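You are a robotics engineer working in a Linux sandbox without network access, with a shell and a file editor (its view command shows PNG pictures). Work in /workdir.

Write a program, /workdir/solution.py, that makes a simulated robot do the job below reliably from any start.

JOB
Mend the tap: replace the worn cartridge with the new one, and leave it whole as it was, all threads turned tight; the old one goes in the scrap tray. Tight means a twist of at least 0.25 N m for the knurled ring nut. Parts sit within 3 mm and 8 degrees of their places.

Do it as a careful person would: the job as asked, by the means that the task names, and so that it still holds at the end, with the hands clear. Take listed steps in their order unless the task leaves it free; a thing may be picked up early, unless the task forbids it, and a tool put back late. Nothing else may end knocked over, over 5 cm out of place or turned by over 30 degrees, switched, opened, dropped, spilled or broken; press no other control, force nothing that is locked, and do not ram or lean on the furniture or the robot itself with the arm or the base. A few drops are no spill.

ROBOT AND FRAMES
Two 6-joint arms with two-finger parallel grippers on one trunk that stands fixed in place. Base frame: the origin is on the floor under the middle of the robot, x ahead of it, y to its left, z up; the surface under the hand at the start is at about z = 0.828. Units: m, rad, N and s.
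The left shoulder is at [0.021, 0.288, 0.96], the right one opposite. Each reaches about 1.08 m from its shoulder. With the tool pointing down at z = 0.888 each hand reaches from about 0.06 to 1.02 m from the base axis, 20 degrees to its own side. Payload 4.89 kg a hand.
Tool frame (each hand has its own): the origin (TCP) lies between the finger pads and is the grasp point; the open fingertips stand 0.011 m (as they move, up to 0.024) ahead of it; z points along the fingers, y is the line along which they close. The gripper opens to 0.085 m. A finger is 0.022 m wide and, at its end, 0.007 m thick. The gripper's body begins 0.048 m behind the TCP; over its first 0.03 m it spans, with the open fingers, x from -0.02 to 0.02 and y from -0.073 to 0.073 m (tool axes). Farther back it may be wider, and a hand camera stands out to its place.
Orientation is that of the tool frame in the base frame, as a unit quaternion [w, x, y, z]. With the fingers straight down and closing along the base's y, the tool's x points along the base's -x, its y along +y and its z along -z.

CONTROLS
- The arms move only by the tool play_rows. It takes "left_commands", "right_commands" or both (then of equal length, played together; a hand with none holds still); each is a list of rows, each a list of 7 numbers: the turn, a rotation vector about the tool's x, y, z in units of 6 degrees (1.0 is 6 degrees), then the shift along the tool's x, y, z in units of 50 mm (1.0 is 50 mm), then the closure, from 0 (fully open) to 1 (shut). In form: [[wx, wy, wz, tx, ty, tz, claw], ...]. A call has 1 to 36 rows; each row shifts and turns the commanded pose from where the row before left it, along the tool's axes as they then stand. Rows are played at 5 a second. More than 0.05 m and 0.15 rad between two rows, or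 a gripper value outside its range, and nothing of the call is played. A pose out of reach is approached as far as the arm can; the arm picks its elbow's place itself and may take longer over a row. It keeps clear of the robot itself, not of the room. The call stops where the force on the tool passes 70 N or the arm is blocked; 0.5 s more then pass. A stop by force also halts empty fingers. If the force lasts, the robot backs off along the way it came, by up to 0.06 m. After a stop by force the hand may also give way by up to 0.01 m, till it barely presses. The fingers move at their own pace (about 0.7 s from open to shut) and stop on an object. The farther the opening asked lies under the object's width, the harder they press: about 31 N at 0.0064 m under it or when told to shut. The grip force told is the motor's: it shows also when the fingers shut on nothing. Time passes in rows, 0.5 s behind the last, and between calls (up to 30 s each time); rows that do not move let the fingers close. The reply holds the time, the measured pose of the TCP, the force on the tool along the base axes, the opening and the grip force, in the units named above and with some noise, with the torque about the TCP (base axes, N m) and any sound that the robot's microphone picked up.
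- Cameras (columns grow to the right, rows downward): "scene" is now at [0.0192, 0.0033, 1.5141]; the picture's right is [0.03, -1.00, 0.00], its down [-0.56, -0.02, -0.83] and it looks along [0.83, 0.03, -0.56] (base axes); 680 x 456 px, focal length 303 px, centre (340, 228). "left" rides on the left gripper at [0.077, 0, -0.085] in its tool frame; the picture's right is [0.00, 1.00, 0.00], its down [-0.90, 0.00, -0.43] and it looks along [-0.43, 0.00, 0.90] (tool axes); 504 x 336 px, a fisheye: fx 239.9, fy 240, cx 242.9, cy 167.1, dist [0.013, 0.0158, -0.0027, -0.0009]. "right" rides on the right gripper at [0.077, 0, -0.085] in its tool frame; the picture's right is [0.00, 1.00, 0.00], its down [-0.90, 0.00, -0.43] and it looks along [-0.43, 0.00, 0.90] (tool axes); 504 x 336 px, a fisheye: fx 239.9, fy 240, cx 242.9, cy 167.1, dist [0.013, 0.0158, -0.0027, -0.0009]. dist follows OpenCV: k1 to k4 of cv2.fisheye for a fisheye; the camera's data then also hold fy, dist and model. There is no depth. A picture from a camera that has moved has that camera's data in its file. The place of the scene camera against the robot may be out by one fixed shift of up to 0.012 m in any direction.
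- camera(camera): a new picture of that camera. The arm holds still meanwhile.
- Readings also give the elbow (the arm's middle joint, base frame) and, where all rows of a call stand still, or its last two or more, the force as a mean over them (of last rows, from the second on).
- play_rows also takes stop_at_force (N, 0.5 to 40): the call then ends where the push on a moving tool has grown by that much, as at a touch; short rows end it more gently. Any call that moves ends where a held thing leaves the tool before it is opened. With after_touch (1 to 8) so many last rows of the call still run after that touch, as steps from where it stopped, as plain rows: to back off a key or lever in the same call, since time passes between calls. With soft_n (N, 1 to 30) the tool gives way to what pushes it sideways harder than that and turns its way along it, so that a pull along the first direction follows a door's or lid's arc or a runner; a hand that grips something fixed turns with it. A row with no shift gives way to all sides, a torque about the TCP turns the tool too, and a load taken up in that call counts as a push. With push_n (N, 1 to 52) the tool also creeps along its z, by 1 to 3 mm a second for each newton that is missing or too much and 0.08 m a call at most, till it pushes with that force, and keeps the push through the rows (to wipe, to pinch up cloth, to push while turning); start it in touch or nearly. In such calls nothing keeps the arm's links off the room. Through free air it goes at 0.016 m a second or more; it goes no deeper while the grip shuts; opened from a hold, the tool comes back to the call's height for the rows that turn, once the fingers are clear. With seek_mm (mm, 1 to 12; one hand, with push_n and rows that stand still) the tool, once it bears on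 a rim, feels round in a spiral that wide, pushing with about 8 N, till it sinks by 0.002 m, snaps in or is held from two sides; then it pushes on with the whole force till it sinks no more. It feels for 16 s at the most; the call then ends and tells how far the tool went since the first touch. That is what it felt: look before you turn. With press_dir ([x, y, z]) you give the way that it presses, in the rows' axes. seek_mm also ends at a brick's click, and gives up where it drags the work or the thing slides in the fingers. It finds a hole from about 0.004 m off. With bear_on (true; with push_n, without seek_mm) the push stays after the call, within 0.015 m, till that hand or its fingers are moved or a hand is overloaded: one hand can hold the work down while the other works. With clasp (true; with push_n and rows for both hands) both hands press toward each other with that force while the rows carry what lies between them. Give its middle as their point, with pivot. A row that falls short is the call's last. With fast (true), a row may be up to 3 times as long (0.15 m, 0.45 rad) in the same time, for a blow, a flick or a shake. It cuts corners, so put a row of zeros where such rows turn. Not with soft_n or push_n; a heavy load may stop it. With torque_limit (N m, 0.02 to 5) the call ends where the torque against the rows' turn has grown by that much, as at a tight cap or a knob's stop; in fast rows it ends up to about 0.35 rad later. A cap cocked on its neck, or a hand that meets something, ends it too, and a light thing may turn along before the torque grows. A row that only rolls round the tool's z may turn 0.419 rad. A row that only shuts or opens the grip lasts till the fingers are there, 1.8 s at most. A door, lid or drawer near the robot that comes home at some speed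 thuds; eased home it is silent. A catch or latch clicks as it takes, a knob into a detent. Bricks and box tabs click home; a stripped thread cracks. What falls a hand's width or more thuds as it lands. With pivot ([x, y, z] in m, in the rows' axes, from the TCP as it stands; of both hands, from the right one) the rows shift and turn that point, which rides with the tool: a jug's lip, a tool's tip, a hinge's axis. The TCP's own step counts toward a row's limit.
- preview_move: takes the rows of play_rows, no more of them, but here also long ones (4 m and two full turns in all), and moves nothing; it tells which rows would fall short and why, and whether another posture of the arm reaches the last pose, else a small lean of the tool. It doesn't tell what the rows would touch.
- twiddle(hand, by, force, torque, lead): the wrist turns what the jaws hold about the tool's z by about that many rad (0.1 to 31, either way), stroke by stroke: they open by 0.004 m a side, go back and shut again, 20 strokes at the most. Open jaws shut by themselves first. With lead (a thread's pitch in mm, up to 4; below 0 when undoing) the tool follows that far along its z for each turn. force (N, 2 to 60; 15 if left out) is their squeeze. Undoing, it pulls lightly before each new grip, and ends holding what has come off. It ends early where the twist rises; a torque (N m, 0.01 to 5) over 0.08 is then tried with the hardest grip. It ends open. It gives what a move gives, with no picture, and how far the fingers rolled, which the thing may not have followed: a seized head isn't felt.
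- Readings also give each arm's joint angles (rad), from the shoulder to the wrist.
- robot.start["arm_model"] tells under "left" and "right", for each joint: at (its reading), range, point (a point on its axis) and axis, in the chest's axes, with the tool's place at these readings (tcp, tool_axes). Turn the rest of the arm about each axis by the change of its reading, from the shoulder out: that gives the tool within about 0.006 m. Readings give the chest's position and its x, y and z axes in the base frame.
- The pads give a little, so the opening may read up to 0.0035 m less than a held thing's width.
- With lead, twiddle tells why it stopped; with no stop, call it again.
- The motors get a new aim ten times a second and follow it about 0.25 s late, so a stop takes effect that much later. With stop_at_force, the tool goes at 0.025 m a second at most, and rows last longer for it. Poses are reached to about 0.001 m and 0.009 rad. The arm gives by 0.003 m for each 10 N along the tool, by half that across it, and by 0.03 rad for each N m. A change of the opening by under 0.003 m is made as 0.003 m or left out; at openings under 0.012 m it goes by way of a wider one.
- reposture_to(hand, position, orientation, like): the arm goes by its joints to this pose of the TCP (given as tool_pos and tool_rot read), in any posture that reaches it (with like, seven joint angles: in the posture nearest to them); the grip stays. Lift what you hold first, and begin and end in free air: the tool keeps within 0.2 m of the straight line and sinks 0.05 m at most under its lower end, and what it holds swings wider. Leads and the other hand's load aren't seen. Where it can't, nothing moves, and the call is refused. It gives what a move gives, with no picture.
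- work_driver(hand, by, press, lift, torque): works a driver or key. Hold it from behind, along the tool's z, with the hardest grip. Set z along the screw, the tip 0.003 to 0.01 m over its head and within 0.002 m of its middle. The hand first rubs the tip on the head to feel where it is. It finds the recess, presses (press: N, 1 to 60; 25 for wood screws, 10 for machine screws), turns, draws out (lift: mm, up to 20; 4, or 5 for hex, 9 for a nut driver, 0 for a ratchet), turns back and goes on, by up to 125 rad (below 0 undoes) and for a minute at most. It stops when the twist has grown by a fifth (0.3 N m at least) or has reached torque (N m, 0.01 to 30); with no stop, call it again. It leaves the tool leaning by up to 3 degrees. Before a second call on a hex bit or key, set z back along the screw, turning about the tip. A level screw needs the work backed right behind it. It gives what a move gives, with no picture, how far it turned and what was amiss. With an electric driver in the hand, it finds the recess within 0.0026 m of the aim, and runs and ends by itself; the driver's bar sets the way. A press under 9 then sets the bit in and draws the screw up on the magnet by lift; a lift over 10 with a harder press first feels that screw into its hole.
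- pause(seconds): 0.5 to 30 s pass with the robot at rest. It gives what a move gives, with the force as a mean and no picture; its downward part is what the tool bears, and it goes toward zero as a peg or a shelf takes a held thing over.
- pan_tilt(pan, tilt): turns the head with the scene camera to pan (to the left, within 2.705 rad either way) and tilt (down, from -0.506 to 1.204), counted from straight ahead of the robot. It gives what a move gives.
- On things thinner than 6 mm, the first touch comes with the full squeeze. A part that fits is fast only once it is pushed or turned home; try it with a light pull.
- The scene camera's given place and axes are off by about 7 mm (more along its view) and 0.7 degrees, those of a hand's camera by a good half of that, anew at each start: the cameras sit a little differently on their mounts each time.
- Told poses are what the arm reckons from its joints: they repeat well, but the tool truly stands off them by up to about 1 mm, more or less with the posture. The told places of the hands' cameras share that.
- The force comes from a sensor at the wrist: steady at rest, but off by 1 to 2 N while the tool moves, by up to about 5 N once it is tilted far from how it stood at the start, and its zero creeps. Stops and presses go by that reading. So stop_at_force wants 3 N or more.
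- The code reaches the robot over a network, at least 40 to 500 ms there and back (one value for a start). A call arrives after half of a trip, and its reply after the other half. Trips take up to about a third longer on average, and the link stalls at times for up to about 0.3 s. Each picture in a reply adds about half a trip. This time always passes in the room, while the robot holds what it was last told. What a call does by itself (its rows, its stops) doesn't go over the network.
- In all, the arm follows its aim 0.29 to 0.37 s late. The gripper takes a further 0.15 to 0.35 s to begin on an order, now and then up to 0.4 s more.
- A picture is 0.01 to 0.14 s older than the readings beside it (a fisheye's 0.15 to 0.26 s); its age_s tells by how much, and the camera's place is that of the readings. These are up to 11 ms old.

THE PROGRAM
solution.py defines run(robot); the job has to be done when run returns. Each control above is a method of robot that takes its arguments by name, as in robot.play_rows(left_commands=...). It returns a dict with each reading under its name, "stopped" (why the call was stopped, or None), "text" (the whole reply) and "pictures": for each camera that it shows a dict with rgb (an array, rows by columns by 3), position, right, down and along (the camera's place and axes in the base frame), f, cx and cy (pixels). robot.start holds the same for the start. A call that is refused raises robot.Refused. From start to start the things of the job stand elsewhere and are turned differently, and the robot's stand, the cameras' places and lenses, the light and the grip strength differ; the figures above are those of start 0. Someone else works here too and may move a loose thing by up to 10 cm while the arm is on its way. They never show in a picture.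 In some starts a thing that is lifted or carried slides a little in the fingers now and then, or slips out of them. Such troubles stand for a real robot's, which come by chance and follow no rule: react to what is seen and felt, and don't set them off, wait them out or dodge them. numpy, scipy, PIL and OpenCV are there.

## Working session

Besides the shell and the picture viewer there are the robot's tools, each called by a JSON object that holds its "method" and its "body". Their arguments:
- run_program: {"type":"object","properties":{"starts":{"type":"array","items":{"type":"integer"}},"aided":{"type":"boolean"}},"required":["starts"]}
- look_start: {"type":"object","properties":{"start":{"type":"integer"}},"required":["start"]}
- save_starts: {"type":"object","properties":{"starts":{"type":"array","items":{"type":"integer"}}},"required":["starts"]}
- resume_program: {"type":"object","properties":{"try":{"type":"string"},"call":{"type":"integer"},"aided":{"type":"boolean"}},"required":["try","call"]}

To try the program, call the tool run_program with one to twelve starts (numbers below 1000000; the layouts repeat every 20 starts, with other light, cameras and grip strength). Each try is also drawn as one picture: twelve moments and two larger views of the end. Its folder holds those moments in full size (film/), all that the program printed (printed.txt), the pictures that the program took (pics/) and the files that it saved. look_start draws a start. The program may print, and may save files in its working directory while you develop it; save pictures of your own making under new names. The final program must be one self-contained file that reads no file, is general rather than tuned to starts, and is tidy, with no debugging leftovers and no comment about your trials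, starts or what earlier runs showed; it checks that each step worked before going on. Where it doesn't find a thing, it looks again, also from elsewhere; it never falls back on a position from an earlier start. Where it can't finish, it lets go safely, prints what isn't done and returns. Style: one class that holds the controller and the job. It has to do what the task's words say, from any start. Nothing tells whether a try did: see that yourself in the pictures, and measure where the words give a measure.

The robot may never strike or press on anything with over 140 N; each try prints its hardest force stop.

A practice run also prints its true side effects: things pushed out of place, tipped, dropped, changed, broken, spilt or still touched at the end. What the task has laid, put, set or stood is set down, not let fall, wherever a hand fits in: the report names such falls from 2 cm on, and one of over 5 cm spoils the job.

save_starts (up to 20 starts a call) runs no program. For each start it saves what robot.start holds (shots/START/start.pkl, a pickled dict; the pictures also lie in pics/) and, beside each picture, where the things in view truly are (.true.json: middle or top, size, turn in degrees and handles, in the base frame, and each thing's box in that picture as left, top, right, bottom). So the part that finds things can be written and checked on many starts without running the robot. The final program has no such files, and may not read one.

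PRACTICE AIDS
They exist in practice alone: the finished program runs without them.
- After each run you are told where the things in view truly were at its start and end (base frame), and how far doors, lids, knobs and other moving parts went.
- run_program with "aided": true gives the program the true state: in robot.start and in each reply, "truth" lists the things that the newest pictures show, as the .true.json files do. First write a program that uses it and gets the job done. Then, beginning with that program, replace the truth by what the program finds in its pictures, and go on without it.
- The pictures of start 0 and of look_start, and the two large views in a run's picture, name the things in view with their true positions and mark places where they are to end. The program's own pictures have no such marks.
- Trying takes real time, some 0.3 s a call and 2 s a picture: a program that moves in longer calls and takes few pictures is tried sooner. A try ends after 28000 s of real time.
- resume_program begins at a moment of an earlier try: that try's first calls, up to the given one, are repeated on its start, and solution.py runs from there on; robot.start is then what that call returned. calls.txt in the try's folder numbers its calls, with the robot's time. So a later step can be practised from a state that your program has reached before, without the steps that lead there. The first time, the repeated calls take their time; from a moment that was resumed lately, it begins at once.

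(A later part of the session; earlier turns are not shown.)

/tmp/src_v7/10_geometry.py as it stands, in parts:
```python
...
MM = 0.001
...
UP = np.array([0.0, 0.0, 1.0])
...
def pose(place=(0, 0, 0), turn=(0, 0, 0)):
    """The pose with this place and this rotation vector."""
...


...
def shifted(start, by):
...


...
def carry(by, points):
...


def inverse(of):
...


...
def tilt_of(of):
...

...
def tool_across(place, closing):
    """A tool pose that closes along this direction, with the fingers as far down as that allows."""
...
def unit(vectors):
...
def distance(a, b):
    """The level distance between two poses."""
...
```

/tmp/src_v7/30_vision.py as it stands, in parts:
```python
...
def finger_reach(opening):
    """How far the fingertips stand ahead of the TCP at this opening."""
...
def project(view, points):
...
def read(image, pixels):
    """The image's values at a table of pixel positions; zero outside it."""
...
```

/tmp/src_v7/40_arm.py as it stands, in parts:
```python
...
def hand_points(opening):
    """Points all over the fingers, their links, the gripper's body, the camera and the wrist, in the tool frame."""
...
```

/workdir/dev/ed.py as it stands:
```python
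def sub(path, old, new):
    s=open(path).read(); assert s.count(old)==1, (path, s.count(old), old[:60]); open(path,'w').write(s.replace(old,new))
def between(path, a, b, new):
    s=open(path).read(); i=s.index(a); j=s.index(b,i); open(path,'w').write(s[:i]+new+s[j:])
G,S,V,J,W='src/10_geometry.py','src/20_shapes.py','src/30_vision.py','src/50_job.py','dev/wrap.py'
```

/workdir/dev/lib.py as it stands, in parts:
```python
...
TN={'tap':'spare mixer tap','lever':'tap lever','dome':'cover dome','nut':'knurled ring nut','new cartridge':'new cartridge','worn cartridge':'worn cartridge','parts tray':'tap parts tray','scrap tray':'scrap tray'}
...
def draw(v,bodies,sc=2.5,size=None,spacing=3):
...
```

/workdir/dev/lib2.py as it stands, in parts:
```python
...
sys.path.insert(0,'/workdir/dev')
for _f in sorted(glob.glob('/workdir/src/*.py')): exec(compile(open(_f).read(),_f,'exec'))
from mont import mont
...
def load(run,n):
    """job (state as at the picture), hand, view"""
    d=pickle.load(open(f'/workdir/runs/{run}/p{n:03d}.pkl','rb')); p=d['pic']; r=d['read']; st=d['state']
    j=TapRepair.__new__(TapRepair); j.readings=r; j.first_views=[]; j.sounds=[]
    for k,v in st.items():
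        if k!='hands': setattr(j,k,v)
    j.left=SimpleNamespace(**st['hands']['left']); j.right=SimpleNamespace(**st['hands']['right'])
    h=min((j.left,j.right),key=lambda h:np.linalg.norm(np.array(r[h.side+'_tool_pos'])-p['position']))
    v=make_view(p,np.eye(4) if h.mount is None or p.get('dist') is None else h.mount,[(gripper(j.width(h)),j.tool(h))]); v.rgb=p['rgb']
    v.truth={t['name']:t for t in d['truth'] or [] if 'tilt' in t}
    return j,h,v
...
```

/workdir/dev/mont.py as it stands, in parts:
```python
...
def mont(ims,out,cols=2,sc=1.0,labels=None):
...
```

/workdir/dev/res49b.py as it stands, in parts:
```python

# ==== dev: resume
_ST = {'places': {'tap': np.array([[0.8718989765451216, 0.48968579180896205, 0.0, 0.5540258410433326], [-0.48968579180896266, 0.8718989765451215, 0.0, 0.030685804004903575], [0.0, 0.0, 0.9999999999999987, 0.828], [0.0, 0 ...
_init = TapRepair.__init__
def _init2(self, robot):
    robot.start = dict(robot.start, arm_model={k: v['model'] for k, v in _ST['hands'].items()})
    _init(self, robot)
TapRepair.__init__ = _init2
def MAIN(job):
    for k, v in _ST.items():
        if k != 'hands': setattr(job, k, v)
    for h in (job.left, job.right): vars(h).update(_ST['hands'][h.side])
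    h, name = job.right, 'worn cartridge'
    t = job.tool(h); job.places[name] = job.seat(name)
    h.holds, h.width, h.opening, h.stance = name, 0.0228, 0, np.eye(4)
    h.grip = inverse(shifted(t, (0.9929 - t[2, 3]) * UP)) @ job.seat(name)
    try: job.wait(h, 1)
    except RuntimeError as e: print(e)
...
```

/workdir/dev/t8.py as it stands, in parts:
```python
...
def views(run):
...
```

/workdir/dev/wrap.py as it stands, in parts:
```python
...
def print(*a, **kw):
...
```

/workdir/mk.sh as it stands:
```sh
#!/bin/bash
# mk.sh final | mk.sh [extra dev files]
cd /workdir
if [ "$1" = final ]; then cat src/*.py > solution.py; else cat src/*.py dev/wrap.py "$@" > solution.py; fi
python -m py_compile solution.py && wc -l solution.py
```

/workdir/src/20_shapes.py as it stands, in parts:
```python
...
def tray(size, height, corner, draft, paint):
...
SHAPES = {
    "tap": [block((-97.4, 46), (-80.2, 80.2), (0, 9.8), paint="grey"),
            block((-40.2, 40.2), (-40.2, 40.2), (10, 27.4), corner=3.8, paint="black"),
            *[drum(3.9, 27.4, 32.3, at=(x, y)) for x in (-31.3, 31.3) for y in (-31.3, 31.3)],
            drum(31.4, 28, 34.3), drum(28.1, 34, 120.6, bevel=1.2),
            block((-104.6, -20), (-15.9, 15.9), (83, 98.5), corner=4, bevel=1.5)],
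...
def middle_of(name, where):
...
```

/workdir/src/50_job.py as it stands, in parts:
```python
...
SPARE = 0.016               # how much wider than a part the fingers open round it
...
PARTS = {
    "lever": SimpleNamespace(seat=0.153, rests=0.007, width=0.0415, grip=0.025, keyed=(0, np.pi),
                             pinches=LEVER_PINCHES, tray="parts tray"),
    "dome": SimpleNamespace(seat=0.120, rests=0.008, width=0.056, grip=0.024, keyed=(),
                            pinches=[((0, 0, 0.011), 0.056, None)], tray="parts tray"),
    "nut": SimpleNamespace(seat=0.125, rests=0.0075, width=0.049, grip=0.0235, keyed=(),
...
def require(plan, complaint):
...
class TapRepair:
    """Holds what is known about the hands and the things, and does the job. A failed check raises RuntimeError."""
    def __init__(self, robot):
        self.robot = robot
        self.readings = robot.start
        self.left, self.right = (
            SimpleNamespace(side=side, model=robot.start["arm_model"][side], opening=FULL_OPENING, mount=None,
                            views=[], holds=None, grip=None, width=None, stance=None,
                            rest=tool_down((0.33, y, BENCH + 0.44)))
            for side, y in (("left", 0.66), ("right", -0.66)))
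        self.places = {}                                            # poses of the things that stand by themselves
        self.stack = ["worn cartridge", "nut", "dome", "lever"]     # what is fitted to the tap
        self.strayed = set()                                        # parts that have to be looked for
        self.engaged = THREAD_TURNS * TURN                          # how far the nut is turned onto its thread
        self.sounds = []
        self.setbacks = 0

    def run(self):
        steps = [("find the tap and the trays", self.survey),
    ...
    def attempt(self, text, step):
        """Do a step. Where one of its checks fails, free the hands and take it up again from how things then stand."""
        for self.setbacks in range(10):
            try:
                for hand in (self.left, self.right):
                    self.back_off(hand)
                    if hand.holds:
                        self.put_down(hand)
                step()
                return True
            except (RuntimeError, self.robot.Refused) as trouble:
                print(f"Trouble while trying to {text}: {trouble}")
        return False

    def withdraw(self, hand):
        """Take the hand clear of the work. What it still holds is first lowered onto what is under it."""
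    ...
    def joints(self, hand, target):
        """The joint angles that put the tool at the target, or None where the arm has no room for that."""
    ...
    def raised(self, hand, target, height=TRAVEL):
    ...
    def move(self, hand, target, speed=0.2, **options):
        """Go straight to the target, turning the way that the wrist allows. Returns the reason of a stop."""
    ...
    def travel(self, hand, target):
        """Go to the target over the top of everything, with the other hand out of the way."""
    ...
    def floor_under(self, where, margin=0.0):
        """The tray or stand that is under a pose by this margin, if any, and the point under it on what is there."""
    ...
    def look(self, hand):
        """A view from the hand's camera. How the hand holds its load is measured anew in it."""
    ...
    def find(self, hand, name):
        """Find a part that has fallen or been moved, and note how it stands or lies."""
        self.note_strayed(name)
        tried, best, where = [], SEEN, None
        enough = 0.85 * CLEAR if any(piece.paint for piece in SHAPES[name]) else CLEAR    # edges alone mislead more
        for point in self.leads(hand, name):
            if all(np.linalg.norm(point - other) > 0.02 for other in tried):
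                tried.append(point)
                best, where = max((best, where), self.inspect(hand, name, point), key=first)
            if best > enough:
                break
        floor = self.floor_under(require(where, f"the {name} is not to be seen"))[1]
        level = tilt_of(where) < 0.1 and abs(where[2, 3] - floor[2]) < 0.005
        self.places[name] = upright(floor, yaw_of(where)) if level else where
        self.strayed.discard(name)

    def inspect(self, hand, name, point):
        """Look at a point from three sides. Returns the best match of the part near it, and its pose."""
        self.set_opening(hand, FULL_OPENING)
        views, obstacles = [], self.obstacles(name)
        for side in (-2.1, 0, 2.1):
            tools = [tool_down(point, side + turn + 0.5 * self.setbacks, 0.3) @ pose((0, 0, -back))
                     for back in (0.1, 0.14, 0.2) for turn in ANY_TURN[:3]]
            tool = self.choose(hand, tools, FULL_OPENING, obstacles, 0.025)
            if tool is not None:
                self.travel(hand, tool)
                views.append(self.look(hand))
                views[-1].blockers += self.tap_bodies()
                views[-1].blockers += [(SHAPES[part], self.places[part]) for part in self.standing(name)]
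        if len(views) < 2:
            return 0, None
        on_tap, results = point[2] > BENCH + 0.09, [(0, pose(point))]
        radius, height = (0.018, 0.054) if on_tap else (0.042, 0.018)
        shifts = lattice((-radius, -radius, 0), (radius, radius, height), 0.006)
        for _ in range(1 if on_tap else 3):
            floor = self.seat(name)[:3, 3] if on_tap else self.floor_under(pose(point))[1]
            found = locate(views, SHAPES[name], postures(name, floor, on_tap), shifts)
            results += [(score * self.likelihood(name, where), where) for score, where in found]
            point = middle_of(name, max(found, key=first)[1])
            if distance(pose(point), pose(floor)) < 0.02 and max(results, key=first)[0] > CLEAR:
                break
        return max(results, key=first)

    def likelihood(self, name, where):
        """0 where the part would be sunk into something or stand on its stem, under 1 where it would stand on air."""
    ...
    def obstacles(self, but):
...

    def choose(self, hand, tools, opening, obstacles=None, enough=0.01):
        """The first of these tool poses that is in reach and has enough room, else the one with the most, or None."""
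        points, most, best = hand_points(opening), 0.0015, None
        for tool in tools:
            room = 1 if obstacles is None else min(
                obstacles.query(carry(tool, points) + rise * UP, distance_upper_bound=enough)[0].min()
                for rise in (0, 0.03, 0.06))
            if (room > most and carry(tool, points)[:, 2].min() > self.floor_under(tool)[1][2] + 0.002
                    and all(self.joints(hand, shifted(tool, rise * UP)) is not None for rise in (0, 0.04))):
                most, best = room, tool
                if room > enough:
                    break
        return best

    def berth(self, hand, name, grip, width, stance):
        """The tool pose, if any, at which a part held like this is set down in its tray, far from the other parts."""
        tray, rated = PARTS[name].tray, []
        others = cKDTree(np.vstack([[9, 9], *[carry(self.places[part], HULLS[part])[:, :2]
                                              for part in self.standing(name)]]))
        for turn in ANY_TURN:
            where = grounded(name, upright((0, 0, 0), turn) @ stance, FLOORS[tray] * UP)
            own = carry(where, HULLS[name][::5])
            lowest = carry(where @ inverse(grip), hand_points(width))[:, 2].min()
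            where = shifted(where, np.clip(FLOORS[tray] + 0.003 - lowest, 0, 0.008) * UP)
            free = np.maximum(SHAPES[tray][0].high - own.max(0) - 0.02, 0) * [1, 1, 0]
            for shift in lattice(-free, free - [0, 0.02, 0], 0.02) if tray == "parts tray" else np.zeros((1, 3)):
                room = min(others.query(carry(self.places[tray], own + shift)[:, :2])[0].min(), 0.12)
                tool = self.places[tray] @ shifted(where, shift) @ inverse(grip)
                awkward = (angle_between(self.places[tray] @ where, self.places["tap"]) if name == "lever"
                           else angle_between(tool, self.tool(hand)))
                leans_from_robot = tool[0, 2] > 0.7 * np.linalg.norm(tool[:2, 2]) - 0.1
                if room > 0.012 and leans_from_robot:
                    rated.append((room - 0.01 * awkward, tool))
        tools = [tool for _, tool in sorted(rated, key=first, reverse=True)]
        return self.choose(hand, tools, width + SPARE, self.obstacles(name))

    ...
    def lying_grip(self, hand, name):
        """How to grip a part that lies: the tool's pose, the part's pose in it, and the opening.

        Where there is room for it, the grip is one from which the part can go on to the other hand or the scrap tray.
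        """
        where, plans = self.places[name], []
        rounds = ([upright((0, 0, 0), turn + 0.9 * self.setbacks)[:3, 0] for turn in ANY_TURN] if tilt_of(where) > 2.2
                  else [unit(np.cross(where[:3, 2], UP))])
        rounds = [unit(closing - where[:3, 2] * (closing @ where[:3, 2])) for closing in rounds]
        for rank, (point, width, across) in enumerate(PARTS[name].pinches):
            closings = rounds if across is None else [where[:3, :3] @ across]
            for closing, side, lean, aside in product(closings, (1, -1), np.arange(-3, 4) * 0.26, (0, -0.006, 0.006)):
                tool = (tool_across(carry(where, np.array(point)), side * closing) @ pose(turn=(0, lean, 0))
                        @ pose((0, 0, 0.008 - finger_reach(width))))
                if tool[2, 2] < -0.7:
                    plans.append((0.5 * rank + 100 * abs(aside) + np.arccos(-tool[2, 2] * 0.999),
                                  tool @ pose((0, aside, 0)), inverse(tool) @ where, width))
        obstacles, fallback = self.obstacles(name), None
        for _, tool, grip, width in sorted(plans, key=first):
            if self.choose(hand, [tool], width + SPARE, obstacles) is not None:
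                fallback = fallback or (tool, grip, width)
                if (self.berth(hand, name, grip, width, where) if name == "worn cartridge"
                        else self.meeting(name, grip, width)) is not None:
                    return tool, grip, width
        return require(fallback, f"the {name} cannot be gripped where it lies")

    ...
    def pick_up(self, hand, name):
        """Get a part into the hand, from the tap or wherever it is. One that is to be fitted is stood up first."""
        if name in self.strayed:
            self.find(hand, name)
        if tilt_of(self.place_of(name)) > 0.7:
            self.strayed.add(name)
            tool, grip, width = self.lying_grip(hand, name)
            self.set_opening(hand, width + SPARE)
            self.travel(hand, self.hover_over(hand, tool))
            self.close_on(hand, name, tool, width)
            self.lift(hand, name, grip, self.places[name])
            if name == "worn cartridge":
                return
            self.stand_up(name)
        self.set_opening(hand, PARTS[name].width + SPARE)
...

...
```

```bash
cd /workdir && awk '$1>=71 && $1<=160' runs/038_start11/log.txt | grep "inspect\|PRINT\|force\|block\|lying" | cut -c1-170; echo; awk '$1>=206 && $1<=700' runs/038_start5/log.txt | grep "inspect.*q0.[3-9]\|PRINT\|force\|block\|lying" | cut -c1-170 | head -24;  python dev/events.py runs/038_start5 | grep worn | cut -c1-120
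```

```text
 71 t136  PRINT Trouble while trying to take off the lever: the lever slipped out of the fingers
 89 t164    = inspect left lever at [512.9 276.9 847. ] q0.32 err [-194.4 -185.1    8.7] yaw -155.8 tilt 53.0/0 cpu57
109 t225    = inspect left lever at [695.3 430.6 848. ] q0.68 err [-1.3 -0.3  0.4] yaw 0.1 tilt 4.7/0 cpu52
118 t271   . l 2 stop_a=8 at [709.2 479.3 918.2] F [-0.3  0.   0.1] Tz 0.0 w57.1 the arm was blocked (forearm on so 
119 t274   . l 2 stop_a=8 at [712.6 481.1 919.6] F [ 0.2 -0.4 -0.2] Tz 0.01 w57.1 the arm was blocked (forearm on so 
120 t277   . l 2 stop_a=8 at [714.5 480.9 922.1] F [-0.2 -0.5  0.1] Tz 0.01 w57.1 the arm was blocked (forearm on so 
120 t277  PRINT Trouble while trying to take off the lever: the left hand fell short of its aim
137 t302    = inspect left lever at [682.4 499.4 843. ] q0.67 err [-0.7 -0.9  0.4] yaw -0.4 tilt 2.6/0 cpu21
146 t340   . l 2 stop_a=8 at [710.2 477.3 914.9] F [-0.2  0.  -0.1] Tz 0.0 w57.1 the arm was blocked (forearm on so 
147 t342   . l 2 stop_a=8 at [715.3 479.1 920.7] F [ 0.4  0.  -0.6] Tz -0.03 w57.1 the arm was blocked (forearm on so 
148 t345   . l 2 stop_a=8 at [717.9 481.5 921.2] F [ 0.4 -0.2 -0.1] Tz 0.01 w57.1 the arm was blocked (forearm on so 
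148 t345  PRINT Trouble while trying to take off the lever: the left hand fell short of its aim
153 t354     . l 3 at [656.9 520.2 997.5] F [ 1.4 -1.5  3.2] Tz 0.04 w85.1 the force on the tool passed its l 
153 t354  PRINT Trouble while trying to take off the lever: the left hand fell short of its aim
158 t361     . l 3 at [655.1 504.5 991.6] F [ 1.1 -1.3  0.2] Tz 0.03 w85.1 the force on the tool passed its l 
158 t361  PRINT Trouble while trying to take off the lever: the left hand fell short of its aim

206 t430  PRINT Trouble while trying to put the worn cartridge in the scrap tray: the worn cartridge slipped out of the fingers
224 t460    = inspect right worn cartridge at [ 528.8 -238.4  847. ] q0.36 err [ 1.7 -3.2  1.9] yaw -153.6 tilt 75.7/74 cpu19
244 t511    = inspect right worn cartridge at [ 546.3 -200.8  848. ] q0.37 err [ 1.4 -3.3  1.7] yaw -144.7 tilt 74.7/74 cpu16
260 t554    = inspect right worn cartridge at [ 586.3 -168.8  848. ] q0.40 err [ 0.9 -3.5  1.7] yaw -89.1 tilt 76.2/74 cpu17
381 t848   > lying_grip right worn cartridge
386 t863   . r 2 stop_a=8 at [ 550.7 -192.   878.8] F [-0.3 -0.9 -0.7] Tz -0.03 w51.2 the force on the tool changed by a 
387 t864   . r 1 stop_a=8 at [ 550.3 -193.4  874.1] F [-0.3 -0.3  0.3] Tz -0.01 w51.2 the force on the tool changed by a 
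388 t866   . r 1 stop_a=8 at [ 550.2 -193.1  873.9] F [1.3 0.2 1.6] Tz -0.03 w51.2 the force on the tool changed by a 
388 t866  PRINT Trouble while trying to put the worn cartridge in the scrap tray: the right hand fell short of its aim
405 t894    = inspect right worn cartridge at [ 555.5 -187.8  847. ] q0.36 err [ 1.4 -3.1  2. ] yaw -131.0 tilt 76.4/74 cpu18
425 t944    = inspect right worn cartridge at [ 578.3 -160.8  848. ] q0.39 err [ 1.2 -3.5  2.2] yaw -124.0 tilt 76.9/74 cpu19
556 t1264   > lying_grip right worn cartridge
562 t1285   . r 2 stop_a=8 at [ 569.5 -170.2  880.7] F [-0.7  0.   0.7] Tz -0.02 w39.6 the force on the tool changed by a 
576 t1308   . r 18 stop_a=3.5 at [ 543.8 -217.7  881.5] F [-0.2  0.4 -0.3] Tz -0.02 w22.4 the force on the tool changed by a 
595 t1338    = inspect right worn cartridge at [ 530.4 -232.7  847. ] q0.41 err [ 1.4 -3.6  1.9] yaw 158.4 tilt 92.7/90 cpu17
615 t1389    = inspect right worn cartridge at [ 514.3 -288.8  848. ] q0.40 err [ 1.9 -2.8  1.8] yaw 158.3 tilt 91.5/90 cpu17
631 t1430    = inspect right worn cartridge at [ 546.3 -192.8  848. ] q0.38 err [ 1.2 -4.1  1.8] yaw 127.4 tilt 92.3/90 cpu18
  t 412-416 worn cartridge [0.629, -0.003, 1.023, -111.0, 0] -> [0.523, -0.241, 1.021, -110.0, 14] | in R [ 2.8  1.4 29.
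  t 418-420 worn cartridge [0.522, -0.241, 0.989, -110.0, 14] -> [0.529, -0.237, 0.965, -112.0, 0] | in R [ 2.9  1.8 29.
  t 420-422 worn cartridge [0.529, -0.237, 0.965, -112.0, 0] -> [0.547, -0.223, 0.982, -95.0, 56] | in R [ 3.2  1.4 29.2
  t 422-424 worn cartridge [0.547, -0.223, 0.982, -95.0, 56] -> [0.559, -0.182, 0.856, 156.0, 74] | in R [ 2.7  1.9 29.3
  t 860-863 worn cartridge [0.559, -0.182, 0.856, 156.0, 74] -> [0.558, -0.179, 0.856, 157.0, 74] | in R [-28.8   2.5  5
  t 1304-1308 worn cartridge [0.534, -0.228, 0.879, 166.0, 74] -> [0.534, -0.228, 0.856, 164.0, 76] | in R [-14.2  -1.5 
  t 1308-1309 worn cartridge [0.534, -0.228, 0.856, 164.0, 76] -> [0.535, -0.226, 0.848, 143.0, 90] | in R [-14.2  -1.6 
  t 2946-2947 worn cartridge [0.535, -0.226, 0.848, 143.0, 90] -> [0.544, -0.238, 0.849, 153.0, 90] | in L [45.4 49.6  7
  t 4389-4391 worn cartridge [0.545, -0.238, 0.849, 153.0, 90] -> [0.546, -0.231, 0.849, 150.0, 90] | in L [ 77.2 -46.1 
  t 4907-4909 worn cartridge [0.546, -0.231, 0.849, 150.0, 90] -> [0.547, -0.226, 0.848, 154.0, 90] | in L [18.3 68.3 26
  t 4917-4919 worn cartridge [0.546, -0.226, 0.909, 154.0, 90] -> [0.543, -0.224, 1.027, 154.0, 90] | in L [19.4 63.1 25
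  t 4919-4924 worn cartridge [0.543, -0.224, 1.027, 154.0, 90] -> [0.551, 0.026, 0.985, -157.0, 40] | in L [16.5 60.3 25
  t 4924-4927 worn cartridge [0.551, 0.026, 0.985, -157.0, 40] -> [0.228, -0.179, 0.036, -43.0, 0] | in L [-71.4  58.8 1
```

```bash
cd /workdir && awk '$1>=168 && $1<=1700' runs/038_start17/log.txt | grep "inspect.*q0.[3-9]\|PRINT\|force\|block\|lying\|measure nut" | cut -c1-150 | head -30;  python dev/events.py runs/038_start17 | grep nut | cut -c1-110 | head -8; python - <<'E'
import re,glob,numpy as np,collections
T=collections.defaultdict(list);F=collections.defaultdict(list)
for f in glob.glob('/workdir/runs/0[23]*/log.txt'):
    if int(f.split('/')[-2][:3])<27: continue
    for m in re.finditer(r'inspect \w+ (.*?) at \[.*?\] q([\d.]+) err \[(.*?)\] yaw \S+ tilt ([\d.]+)/(\d+)',open(f).read()):
        e=np.linalg.norm(np.array(m[3].split(),float)); ok=e<7 and abs(float(m[4])-int(m[5]))<15
        (T if ok else F)[m[1]].append(float(m[2]))
for k in T: print(k,'true',len(T[k]),sorted(T[k])[:9],'med',np.median(T[k]),'| false',len(F[k]),sorted(F[k])[-9:])
E
```

```text
168 t356  PRINT Trouble while trying to take off the ring nut: the nut slipped out of the fingers
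214 t449    = inspect left nut at [606.3  60.  848. ] q0.37 err [ 0.4 -0.7  0.3] yaw 101.6 tilt 177.9/180 cpu16
362 t797   > lying_grip left nut
368 t826   . l 2 stop_a=8 at [607.9  58.1 879.2] F [-1.1  0.8  2.4] Tz 0.0 w65.1 the force on the tool changed by a 
369 t828   . l 1 stop_a=8 at [608.   58.3 879.2] F [-0.1 -0.4  1.6] Tz 0.04 w65.1 the force on the tool changed by a 
370 t829   . l 1 stop_a=8 at [607.   59.1 879.1] F [-0.3 -0.4  1.9] Tz 0.03 w65.1 the force on the tool changed by a 
370 t829  PRINT Trouble while trying to take off the ring nut: the left hand fell short of its aim
387 t856    = inspect left nut at [607.4  58.4 853. ] q0.38 err [ 0.3 -0.5 -0.4] yaw 71.3 tilt 178.0/180 cpu13
586 t1340   > lying_grip left nut
591 t1355   . l 2 stop_a=8 at [608.2  58.9 874.5] F [-0.3 -0.1  1.3] Tz 0.01 w65.1 the force on the tool changed by a 
592 t1356   . l 1 stop_a=8 at [607.9  59.  874.4] F [-0.1 -0.4  0.1] Tz -0.02 w65.1 the force on the tool changed by a 
593 t1358   . l 1 stop_a=8 at [607.7  58.7 874.3] F [-0.3  1.   0.8] Tz 0.01 w65.1 the force on the tool changed by a 
593 t1358  PRINT Trouble while trying to take off the ring nut: the left hand fell short of its aim
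610 t1385    = inspect left nut at [607.3  58.5 853. ] q0.39 err [ 0.3 -0.6 -0. ] yaw -167.5 tilt 178.7/180 cpu13
809 t1861   > lying_grip left nut
814 t1875   . l 2 stop_a=8 at [607.8  57.9 881.2] F [-1.6 -0.6  1. ] Tz 0.0 w65.1 the force on the tool changed by a 
815 t1876   . l 1 stop_a=8 at [607.5  59.  881.1] F [-0.8 -1.1  0.8] Tz 0.04 w65.1 the force on the tool changed by a 
816 t1877   . l 1 stop_a=8 at [608.   58.7 881.4] F [-1.3 -0.7  0.6] Tz 0.01 w65.1 the force on the tool changed by a 
816 t1877  PRINT Trouble while trying to take off the ring nut: the left hand fell short of its aim
1006 t2310  PRINT Trouble while trying to take off the ring nut: the nut is not to be seen
1021 t2339    = inspect left nut at [607.3  58.4 853. ] q0.36 err [ 0.1 -1.  -0.1] yaw 116.4 tilt 178.9/180 cpu14
1134 t2598    = inspect left nut at [622.3 108.  848. ] q0.32 err [ 0.1 -0.7  0.2] yaw 116.7 tilt 178.8/180 cpu14
1200 t2756   > lying_grip left nut
1205 t2768   . l 2 stop_a=8 at [607.   58.1 879.6] F [-1.7 -1.3  1.3] Tz 0.01 w65.1 the force on the tool changed by a 
1206 t2769   . l 1 stop_a=8 at [607.6  57.5 879.1] F [-2.2 -1.9  1.7] Tz -0.02 w65.1 the force on the tool changed by a 
1207 t2770   . l 1 stop_a=8 at [607.3  57.8 879.2] F [-0.9 -1.8 -0.2] Tz 0.02 w65.1 the force on the tool changed by a 
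1207 t2770  PRINT Trouble while trying to take off the ring nut: the left hand fell short of its aim
1224 t2799    = inspect left nut at [607.1  58.  853. ] q0.37 err [ 0.8 -0.9  0.2] yaw -123.6 tilt 171.6/180 cpu11
1336 t3050    = inspect left nut at [622.3 100.  848. ] q0.32 err [-0.  -0.9  0.1] yaw 25.8 tilt 179.9/180 cpu15
1418 t3244   > lying_grip left nut
  t 350-352 knurled ring nut [0.627, 0.01, 1.038, 62.0, 0] -> [0.607, 0.059, 0.847, -27.0, 180] | in L [ 0.5  
  t 3785-3788 knurled ring nut [0.607, 0.059, 1.036, -27.0, 180] -> [0.596, 0.15, 1.174, 0.0, 102] | in L [ 0.
  t 3812-3816 knurled ring nut [0.599, 0.073, 1.19, 0.0, 102] -> [0.533, 0.202, 1.032, 69.0, 23] | in R [-3.2 
  t 3820-3822 knurled ring nut [0.534, 0.202, 1.031, 69.0, 23] -> [0.541, 0.201, 1.032, 100.0, 1] | in R [-3.2
  t 3829-3831 knurled ring nut [0.542, 0.201, 0.841, 101.0, 2] -> [0.542, 0.201, 0.84, 101.0, 0] | in R [-3.1 
dome true 14 [0.49, 0.5, 0.51, 0.55, 0.56, 0.6, 0.62, 0.62, 0.63] med 0.62 | false 6 [0.31, 0.31, 0.32, 0.32, 0.36, 0.52]
nut true 32 [0.19, 0.21, 0.27, 0.27, 0.28, 0.32, 0.32, 0.33, 0.36] med 0.435 | false 85 [0.54, 0.56, 0.57, 0.58, 0.58, 0.59, 0.62, 0.63, 0.64]
worn cartridge true 41 [0.34, 0.36, 0.36, 0.36, 0.37, 0.37, 0.38, 0.38, 0.39] med 0.42 | false 150 [0.25, 0.25, 0.26, 0.27, 0.36, 0.38, 0.38, 0.39, 0.39]
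new cartridge true 8 [0.43, 0.49, 0.52, 0.52, 0.55, 0.55, 0.55, 0.58] med 0.535 | false 5 [0.14, 0.15, 0.15, 0.16, 0.17]
lever true 13 [0.49, 0.51, 0.56, 0.56, 0.61, 0.62, 0.63, 0.65, 0.67] med 0.63 | false 194 [0.44, 0.44, 0.45, 0.45, 0.47, 0.48, 0.49, 0.5, 0.52]
```

```bash
cd /workdir && export OMP_NUM_THREADS=1 OPENBLAS_NUM_THREADS=1 && python - <<'E'
import re,glob,numpy as np
for f in sorted(glob.glob('/workdir/runs/0[23]*/log.txt')):
    if int(f.split('/')[-2][:3])<32: continue
    for m in re.finditer(r'(\d+) t.*inspect \w+ (.*?) at \[(.*?)\] q([\d.]+) err \[(.*?)\] yaw \S+ tilt ([\d.]+)/(\d+)',open(f).read()):
        e=np.linalg.norm(np.array(m[5].split(),float)); ok=e<7 and abs(float(m[6])-int(m[7]))<15
        if not ok and float(m[4])>(.45 if m[2]=='lever' else .36): print(f.split('/')[-2],m[1],m[2],m[3],m[4],'e%.0f'%e,m[6],m[7])
E
cat > dev/i8.py <<'E'
exec(open('/workdir/dev/lib2.py').read())
ims=[]
for run,n,name,side in (('038_start17',387,'nut','left'),('038_start2',340,'worn cartridge','right')):
    P=sorted(int(f.split('/p')[-1][:-4]) for f in glob.glob(f'/workdir/runs/{run}/p[0-9]*.pkl'))
    L=[load(run,k) for k in [p for p in P if n-14<p<=n][-3:]]; j,h,_=L[-1]; vs=[x[2] for x in L]; q=list(vs)
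    t=vs[-1].truth[TN[name]]; ch=j.choose
    j.travel=j.set_opening=lambda *a:None; j.choose=lambda *a:(1 if q else None); j.look=lambda h:q.pop(0)
    s,w=j.inspect(h,name,np.array(t['centre'])); j.places[name]=w; j.choose=ch
    tool,grip,width=j.lying_grip(h,name); ob=j.obstacles(name); pts=carry(tool,hand_points(width+SPARE))
    d=[ob.query(pts+r*UP)[0] for r in (0,.01,.02,.03)]
    print(name,s,'tool',tool[:3,3]/MM,'z',tool[:3,2],'y',tool[:3,1],'room',[round(x.min()/MM,1) for x in d],hand_points(width+SPARE)[d[0].argmin()]/MM)
    for v in vs:
        im=draw(v,[(SHAPES[name],w)],sc=2)
        for u in (project(v,pts[hand_points(width+SPARE)[:,2]>-.015])+.5)*2: cv2.circle(im,(int(u[0]),int(u[1])),1,(255,0,255),-1)
        c=(project(v,w[:3,3])*2).astype(int); x,y=np.clip(c[0]-200,0,608),np.clip(c[1]-200,0,272); ims.append(im[y:y+400,x:x+400])
mont(ims,'/workdir/view/a.png',3)
E
python dev/i8.py
```

```text
038_start17 2530 lever 590.4 148.  848.  0.49 e920 97.2 90
038_start17 2722 lever 630.4 132.  848.  0.47 e964 91.4 90
038_start17 2753 lever 614.4 148.  848.  0.50 e943 146.4 90
038_start5 1559 lever  489.2 -175.7  848.  0.48 e870 86.9 0
038_start5 1764 lever  609.2 -183.7  848.  0.52 e919 86.2 0
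nut 0.3763446229199596 tool [607.53  59.   863.03] z [-0.01 -0.03 -1.  ] y [ 0.29  0.96 -0.03] room [np.float64(1.8), np.float64(1.6), np.float64(1.8), np.float64(1.8)] [-18.   -45.83 -31.88]
worn cartridge 0.46735599082030127 tool [ 649.   -189.65  868.52] z [ 0.  0. -1.] y [-0.69  0.72 -0.  ] room [np.float64(2.5), np.float64(2.0), np.float64(9.9), np.float64(19.8)] [  6.6  -33.5   12.46]
```

View /workdir/view/a.png

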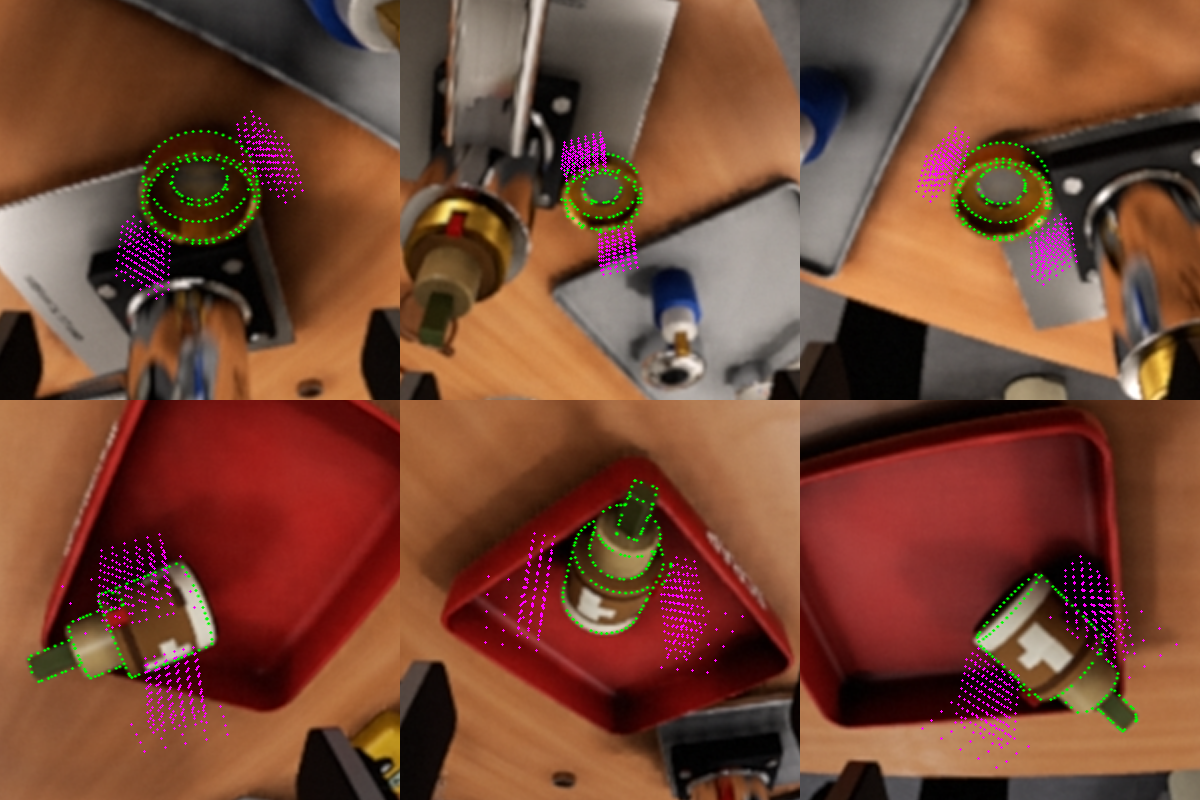

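```bash
cd /workdir && export OMP_NUM_THREADS=1 OPENBLAS_NUM_THREADS=1 && cat > dev/i9.py <<'E'
exec(open('/workdir/dev/lib2.py').read())
import re,os
os.makedirs('/tmp/cands',exist_ok=True)
jobs=[]
for f in sorted(glob.glob('/workdir/runs/0[23]*/log.txt')):
    run=f.split('/')[-2]
    if int(run[:3])<24: continue
    for m in re.finditer(r'(\d+) t.*inspect (\w+) (lever|dome) at \[(.*?)\] q([\d.]+) err \[(.*?)\] yaw \S+ tilt ([\d.]+)/(\d+)',open(f).read()):
        e=np.linalg.norm(np.array(m[6].split(),float))
        if e<7 or float(m[5])>(.405 if m[3]=='lever' else .3): jobs.append((run,int(m[1]),m[2],m[3],np.array(m[4].split(),float)*MM))
jobs+=[('037_start56',334,'left','lever',np.array([.6498,.1096,.848])),('037_start56',434,'left','lever',np.array([.4343,.214,.843]))]
print(len(jobs),flush=True)
_loc=locate; C=[]
def locate(*a):
    r=_loc(*a); C.extend(r); return r
for run,n,side,name,point in jobs[int(sys.argv[1])::2]:
    P=sorted(int(f.split('/p')[-1][:-4]) for f in glob.glob(f'/workdir/runs/{run}/p[0-9]*.pkl'))
    try:
        L=[load(run,k) for k in [p for p in P if n-14<p<=n][-3:]]; L=[x for x in L if x[0].width(x[1])>.08 and x[1].side==side and x[0].tool(x[1])[2,2]>-.97]
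        if len(L)<2: continue
        j,h,_=L[-1]; vs=[x[2] for x in L]; q=list(vs); C.clear()
        j.travel=j.set_opening=j.move=j.raised=lambda *a,**k:None; j.choose=lambda *a:(np.eye(4) if q else None); j.look=lambda h:q.pop(0)
        j.inspect(h,name,point)
    except Exception as e: print(run,n,e); continue
    pickle.dump(dict(run=run,n=n,ns=[p for p in P if n-14<p<=n][-3:],side=side,name=name,cands=[(s,j.likelihood(name,w),w) for s,w in C]),open(f'/tmp/cands/{run}_{n}.pkl','wb'))
E
cp -r src /tmp/src_v8; sed 's#/workdir/src/#/tmp/src_v8/#' dev/lib2.py > /tmp/lib2.py; sed -i 's#/workdir/dev/lib2.py#/tmp/lib2.py#' dev/i9.py
(python dev/i9.py 0 > /tmp/o1.txt 2>&1 &  python dev/i9.py 1 > /tmp/o2.txt 2>&1 &) ; sleep 5
python - <<'E'
exec(open('dev/ed.py').read())
between(J,'''    def choose(self, hand, tools''','''    def berth(''','''    @staticmethod
    def room(tool, opening, obstacles, enough):
        """How near the hand comes to the obstacles at this pose and on its way down to it; inf if it has enough."""
        points = carry(tool, hand_points(opening)) + np.reshape([0, 0.03, 0.06], (3, 1, 1)) * UP
        return obstacles.query(points, distance_upper_bound=enough)[0].min()

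    def choose(self, hand, tools, opening, obstacles=None, enough=0.01):
        """The first of these tool poses that is in reach and has enough room, else the one with the most, or None."""
        points, most, best = hand_points(opening), 0.0015, None
        for tool in tools:
            room = 1 if obstacles is None else self.room(tool, opening, obstacles, enough)
            if (room > most and carry(tool, points)[:, 2].min() > self.floor_under(tool)[1][2] + 0.002
                    and all(self.joints(hand, shifted(tool, rise * UP)) is not None for rise in (0, 0.04))):
                most, best = room, tool
                if room > enough:
                    break
        return best

''')
sub(J,'''        Where there is room for it, the grip is one from which the part can go on to the other hand or the scrap tray.
        """
        where, plans = self.places[name], []
''','''        Tight grips and those tried before come last. Where it can be had, the grip is one from which the part can go
        on to the other hand or the scrap tray.
        """
        where, plans, obstacles, fallback = self.places[name], [], self.obstacles(name), None
''')
sub(J,'''                if tool[2, 2] < -0.7:
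                    plans.append((0.5 * rank + 100 * abs(aside) + np.arccos(-tool[2, 2] * 0.999),
                                  tool @ pose((0, aside, 0)), inverse(tool) @ where, width))
        obstacles, fallback = self.obstacles(name), None
''','''                if tool[2, 2] < -0.7:
                    aim = tool @ pose((0, aside, 0))
                    tight = 1 - min(self.room(aim, width + SPARE, obstacles, 0.006) / 0.006, 1)
                    tried = sum(distance(aim, old) < 0.01 and abs(aim[:3, 1] @ old[:3, 1]) > 0.95 for old in self.tried)
                    cost = 0.5 * rank + 100 * abs(aside) + np.arccos(-tool[2, 2] * 0.999) + 8 * tight + 3 * tried
                    plans.append((cost, aim, inverse(tool) @ where, width))
''')
sub(J,'''            tool, grip, width = self.lying_grip(hand, name)
''','''            tool, grip, width = self.lying_grip(hand, name)
            self.tried.append(tool)
''')
sub(J,'''        self.sounds = []
''','''        self.tried = []                                             # tool poses at which lying parts were gripped
        self.sounds = []
''')
sub(J,'''        for self.setbacks in range(10):
            try:''','''        self.setbacks = 0
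        while self.setbacks < 10:
            try:''')
sub(J,'''                print(f"Trouble while trying to {text}: {trouble}")
        return False
''','''                print(f"Trouble while trying to {text}: {trouble}")
                self.setbacks += 1
        return False
''')
sub(J,'''                break
        floor = self.floor_under(require(''','''                break
        self.setbacks += 2 * (where is None)    # a whole search in vain counts threefold
        floor = self.floor_under(require(''')
sub(J,'''                self.travel(hand, tool)
                views.append(self.look(hand))
''','''                self.travel(hand, self.raised(hand, tool))
                self.move(hand, tool, stop_at_force=6)
                views.append(self.look(hand))
''')
E
sed -i 's/j.sounds=\[\]/j.sounds=[]; j.tried=[]/' dev/lib2.py; sed -i 's/j.travel=j.set_opening=lambda \*a:None/j.travel=j.set_opening=j.move=j.raised=lambda *a,**k:None/' dev/i[1-8].py; cat /tmp/o1.txt; time python dev/i8.py
```

```text
60
nut 0.3763446229199596 tool [605.37  61.46 862.58] z [ 0.15 -0.21 -0.97] y [ 0.73  0.68 -0.03] room [np.float64(6.6), np.float64(15.6), np.float64(20.4), np.float64(27.5)] [ 11.   -32.5   18.12]
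worn cartridge 0.46735599082030127 tool [ 649.   -189.65  868.52] z [ 0.  0. -1.] y [-0.69  0.72 -0.  ] room [np.float64(2.5), np.float64(2.0), np.float64(9.9), np.float64(19.8)] [  6.6  -33.5   12.46]
real	0m42.367s
user	0m26.883s
sys	0m1.708s
```

View /workdir/view/a.png

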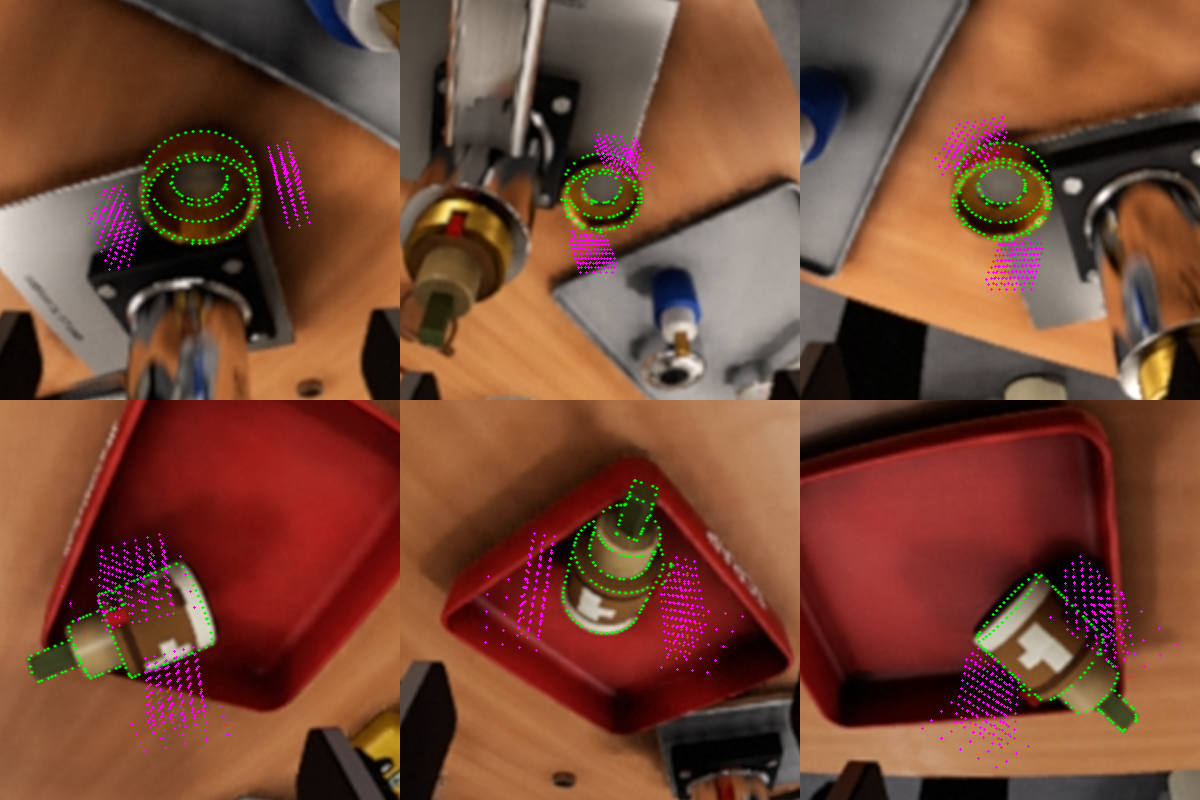

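```bash
cd /workdir && export OMP_NUM_THREADS=1 OPENBLAS_NUM_THREADS=1 && cat > dev/i10.py <<'E'
exec(open('/workdir/dev/lib2.py').read())
name='worn cartridge'
for run,n in (('038_start2',340),('038_start5',405)):
    P=sorted(int(f.split('/p')[-1][:-4]) for f in glob.glob(f'/workdir/runs/{run}/p[0-9]*.pkl'))
    j,h,v=load(run,[p for p in P if p>n+(0 if n==340 else 152)][0]); where=j.places[name]; ob=j.obstacles(name); print(run,np.degrees(tilt_of(where)),carry(inverse(j.places['scrap tray']),middle_of(name,where))/MM)
    c=unit(np.cross(where[:3,2],UP))
    for point,width,_ in PARTS[name].pinches:
      for spare in (.016,.008):
        for deep in (0.008,0.003):
            R=[]
            for side,lean,aside in product((1,-1),np.arange(-3,4)*.26,(0,-.006,.006) if spare>.01 else (0,)):
                tool=tool_across(carry(where,np.array(point)),side*c)@pose(turn=(0,lean,0))@pose((0,0,deep-finger_reach(width))); aim=tool@pose((0,aside,0))
                R.append((round(min(j.room(aim,width+spare,ob,.02),.02)/MM,1),side,round(lean,2),aside,j.choose(h,[aim],width+spare,ob) is not None,tool))
            R.sort(key=first,reverse=True)
            print(' ',width,spare,deep,[(float(r[0]),float(r[2]),r[4],j.berth(h,name,inverse(r[5])@where,width,where) is not None) for r in R[:3]])
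    j.tried=[]
    for k in range(4):
        tool,grip,width=j.lying_grip(h,name); j.tried.append(tool); print('  try',k,width,round(j.room(tool,width+SPARE,ob,.02)/MM,1),tool[:3,2])
E
python dev/i10.py; ls /tmp/cands | wc -l
```

```text
038_start2 76.54922586385565 [-29.9  -45.68  25.65]
  0.035 0.016 0.008 [(3.2, 0.26, True, True), (3.2, -0.26, True, True), (2.5, 0.0, True, True)]
  0.035 0.016 0.003 [(3.9, 0.78, True, True), (3.2, 0.26, True, True), (3.2, -0.26, True, True)]
  0.035 0.008 0.008 [(2.8, 0.0, True, True), (2.8, 0.0, True, True), (2.3, 0.52, True, True)]
  0.035 0.008 0.003 [(2.7, 0.0, True, True), (2.7, 0.0, True, True), (2.4, 0.78, True, True)]
  0.0236 0.016 0.008 [(2.2, 0.0, True, True), (2.2, 0.0, True, True), (2.0, 0.26, True, True)]
  0.0236 0.016 0.003 [(2.6, 0.0, True, True), (2.6, 0.0, True, True), (2.3, 0.0, True, True)]
  0.0236 0.008 0.008 [(1.6, 0.0, True, True), (1.6, 0.26, True, True), (1.6, -0.26, True, True)]
  0.0236 0.008 0.003 [(1.9, 0.0, True, True), (1.9, 0.26, True, True), (1.9, -0.26, True, True)]
  0.009 0.016 0.008 [(3.1, -0.78, True, True), (3.1, 0.78, True, True), (2.1, -0.52, True, True)]
  0.009 0.016 0.003 [(7.0, -0.52, True, True), (7.0, 0.52, True, True), (6.9, -0.78, True, True)]
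  0.009 0.008 0.008 [(1.7, -0.52, True, True), (1.7, 0.52, True, True), (1.2, 0.0, False, True)]
  0.009 0.008 0.003 [(5.0, -0.52, True, True), (5.0, 0.52, True, True), (4.9, -0.26, True, True)]
  try 0 0.035 3.2 [-0.18 -0.18 -0.97]
  try 1 0.0236 2.2 [-0. -0. -1.]
  try 2 0.009 3.1 [ 0.51  0.49 -0.71]
  try 3 0.035 2.0 [-0.18 -0.18 -0.97]
038_start5 76.91243042319248 [33.15 48.82 26.64]
  0.035 0.016 0.008 [(1.8, -0.52, True, True), (1.8, 0.52, True, True), (1.8, -0.52, True, True)]
  0.035 0.016 0.003 [(2.1, 0.26, True, True), (2.1, -0.26, True, True), (2.0, -0.52, True, True)]
  0.035 0.008 0.008 [(1.6, 0.0, True, True), (1.6, 0.0, True, True), (1.1, -0.26, False, True)]
  0.035 0.008 0.003 [(1.3, -0.26, False, True), (1.3, 0.26, False, True), (1.3, -0.26, False, True)]
  0.0236 0.016 0.008 [(2.4, 0.0, True, True), (2.4, 0.0, True, True), (2.2, 0.0, True, True)]
  0.0236 0.016 0.003 [(4.2, -0.26, True, True), (4.2, 0.26, True, True), (3.8, -0.52, True, True)]
  0.0236 0.008 0.008 [(1.7, 0.0, True, True), (1.7, 0.0, True, True), (1.4, -0.26, False, True)]
  0.0236 0.008 0.003 [(2.4, -0.26, True, True), (2.4, 0.26, True, True), (2.2, 0.0, True, True)]
  0.009 0.016 0.008 [(5.1, -0.52, True, True), (5.1, 0.52, True, True), (5.1, 0.78, True, True)]
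  0.009 0.016 0.003 [(9.4, -0.52, True, True), (9.4, 0.52, True, True), (8.2, -0.52, True, True)]
  0.009 0.008 0.008 [(4.2, 0.78, True, True), (3.6, -0.78, True, True), (3.6, -0.52, True, True)]
  0.009 0.008 0.003 [(7.8, -0.52, True, True), (7.8, 0.52, True, True), (6.9, -0.26, True, True)]
  try 0 0.009 5.1 [-0.35 -0.35 -0.87]
  try 1 0.009 3.8 [ 0.35  0.35 -0.87]
  try 2 0.009 5.1 [-0.35 -0.35 -0.87]
  try 3 0.035 1.8 [ 0.35  0.35 -0.87]
10
```

```bash
cd /workdir && python - <<'E'
exec(open('dev/ed.py').read())
between(J,'''            for closing, side, lean, aside in product(''','''                if tool[2, 2] < -0.7:''','''            for closing, side, lean, aside, depth in product(closings, (1, -1), np.arange(-3, 4) * 0.26,
                                                             (0, -0.006, 0.006), (0.008, 0.004)):
                tool = (tool_across(carry(where, np.array(point)), side * closing) @ pose(turn=(0, lean, 0))
                        @ pose((0, 0, depth - finger_reach(width))))
''')
sub(J,'''                    cost = 0.5 * rank + 100 * abs(aside) + np.arccos(-tool[2, 2] * 0.999) + 8 * tight + 3 * tried
                    plans.append((cost, aim, inverse(tool) @ where, width))
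''','''                    awkward = 0.5 * rank + 100 * abs(aside) - 300 * depth + np.arccos(-tool[2, 2] * 0.999)
                    plans.append((awkward + 8 * tight + 3 * tried, aim, inverse(tool) @ where, width))
''')
E
cat > dev/mkres.py <<'E'
"""mkres.py RUN PKL 'python body'  -> dev/res.py"""
import pickle,sys,numpy as np
st=pickle.load(open(f'runs/{sys.argv[1]}/p{int(sys.argv[2]):03d}.pkl','rb'))['state']
def conv(x):
    if isinstance(x,np.ndarray): return 'np.array(%r)'%x.tolist()
    if isinstance(x,dict): return '{'+', '.join('%r: %s'%(k,conv(v)) for k,v in x.items())+'}'
    return repr(x)
open('dev/res.py','w').write('''

# ==== dev: resume
_ST = %s
_init = TapRepair.__init__
def _init2(self, robot):
    robot.start = dict(robot.start, arm_model={k: v['model'] for k, v in _ST['hands'].items()})
    _init(self, robot)
TapRepair.__init__ = _init2
def MAIN(job):
    for k, v in _ST.items():
        if k != 'hands': setattr(job, k, v)
    for h in (job.left, job.right): vars(h).update(_ST['hands'][h.side])
    %s
    job.withdraw(job.right); job.withdraw(job.left); print('DONE')
''' % (conv(st), sys.argv[3]))
E
ls runs/038_start2/p30?.pkl; python dev/mkres.py 038_start2 305 "job.attempt('scrap', lambda: job.put_away(job.right, 'worn cartridge'))"; ./mk.sh dev/res.py
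```

```text
runs/038_start2/p305.pkl
1546 solution.py
```

{"method": "resume_program", "body": {"try": "038_start2", "call": 299, "aided": true}}

```text
start 2: the program ran to its end; ended at 786 s after 69 calls; force stops 0; side effects: mx worn was dropped, not set down; picture: runs/039_start2/film.png
truly, at the start (base frame, m): spare mixer tap middle [0.663, 0.047, 0.895], turned -113.0 degrees; new cartridge middle [0.692, 0.23, 0.868], turned -135.0 degrees; cover dome middle [0.692, 0.035, 0.964], turned -113.0 degrees; tap lever middle [0.662, 0.048, 0.999], turned -113.0 degrees; scrap tray top [0.666, -0.15, 0.832], turned -85.0 degrees; tap parts tray middle [0.663, 0.31, 0.834], turned -90.0 degrees; scrap tray middle [0.666, -0.15, 0.843], turned -85.0 degrees
truly, at the end (base frame, m): spare mixer tap middle [0.663, 0.047, 0.895], turned -113.0 degrees; new cartridge middle [0.692, 0.23, 0.868], turned -135.0 degrees; knurled ring nut middle [0.701, 0.298, 0.84], turned 53.0 degrees; cover dome middle [0.609, 0.28, 0.847], turned -126.0 degrees; tap lever middle [0.688, 0.377, 0.849], turned -89.0 degrees; worn cartridge middle [0.665, -0.153, 0.85], turned 137.0 degrees; scrap tray top [0.666, -0.15, 0.832], turned -85.0 degrees
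truly, parts that move: battery tester test button slides from 0 (shut) to 3 (open) mm: -0 at the start, -0 to -0 on the way, -0 at the end; ultraviolet box lid turns from 0 (shut) to 100 (open) degrees: -0 at the start, -0 to -0 on the way, -0 at the end; top centre bench drawer slides from 0 (shut) to 380 (open) mm: 0 at the start, 0 to 0 on the way, 0 at the end; wax warmer heat dial turns from 0 (shut) to 180 (open) degrees: 0 at the start, 0 to 0 on the way, 0 at the end; middle centre bench drawer slides from 0 (shut) to 380 (open) mm: 0 at the start, 0 to 0 on the way, 0 at the end; top right bench drawer slides from 0 (shut) to 380 (open) mm: 0 at the start, 0 to 0 on the way, 0 at the end; ultraviolet box start button slides from 0 (shut) to 3 (open) mm: -0 at the start, -0 to -0 on the way, -0 at the end
t 785.7 calls 69 cpu 32 troubles 0 DONE
```

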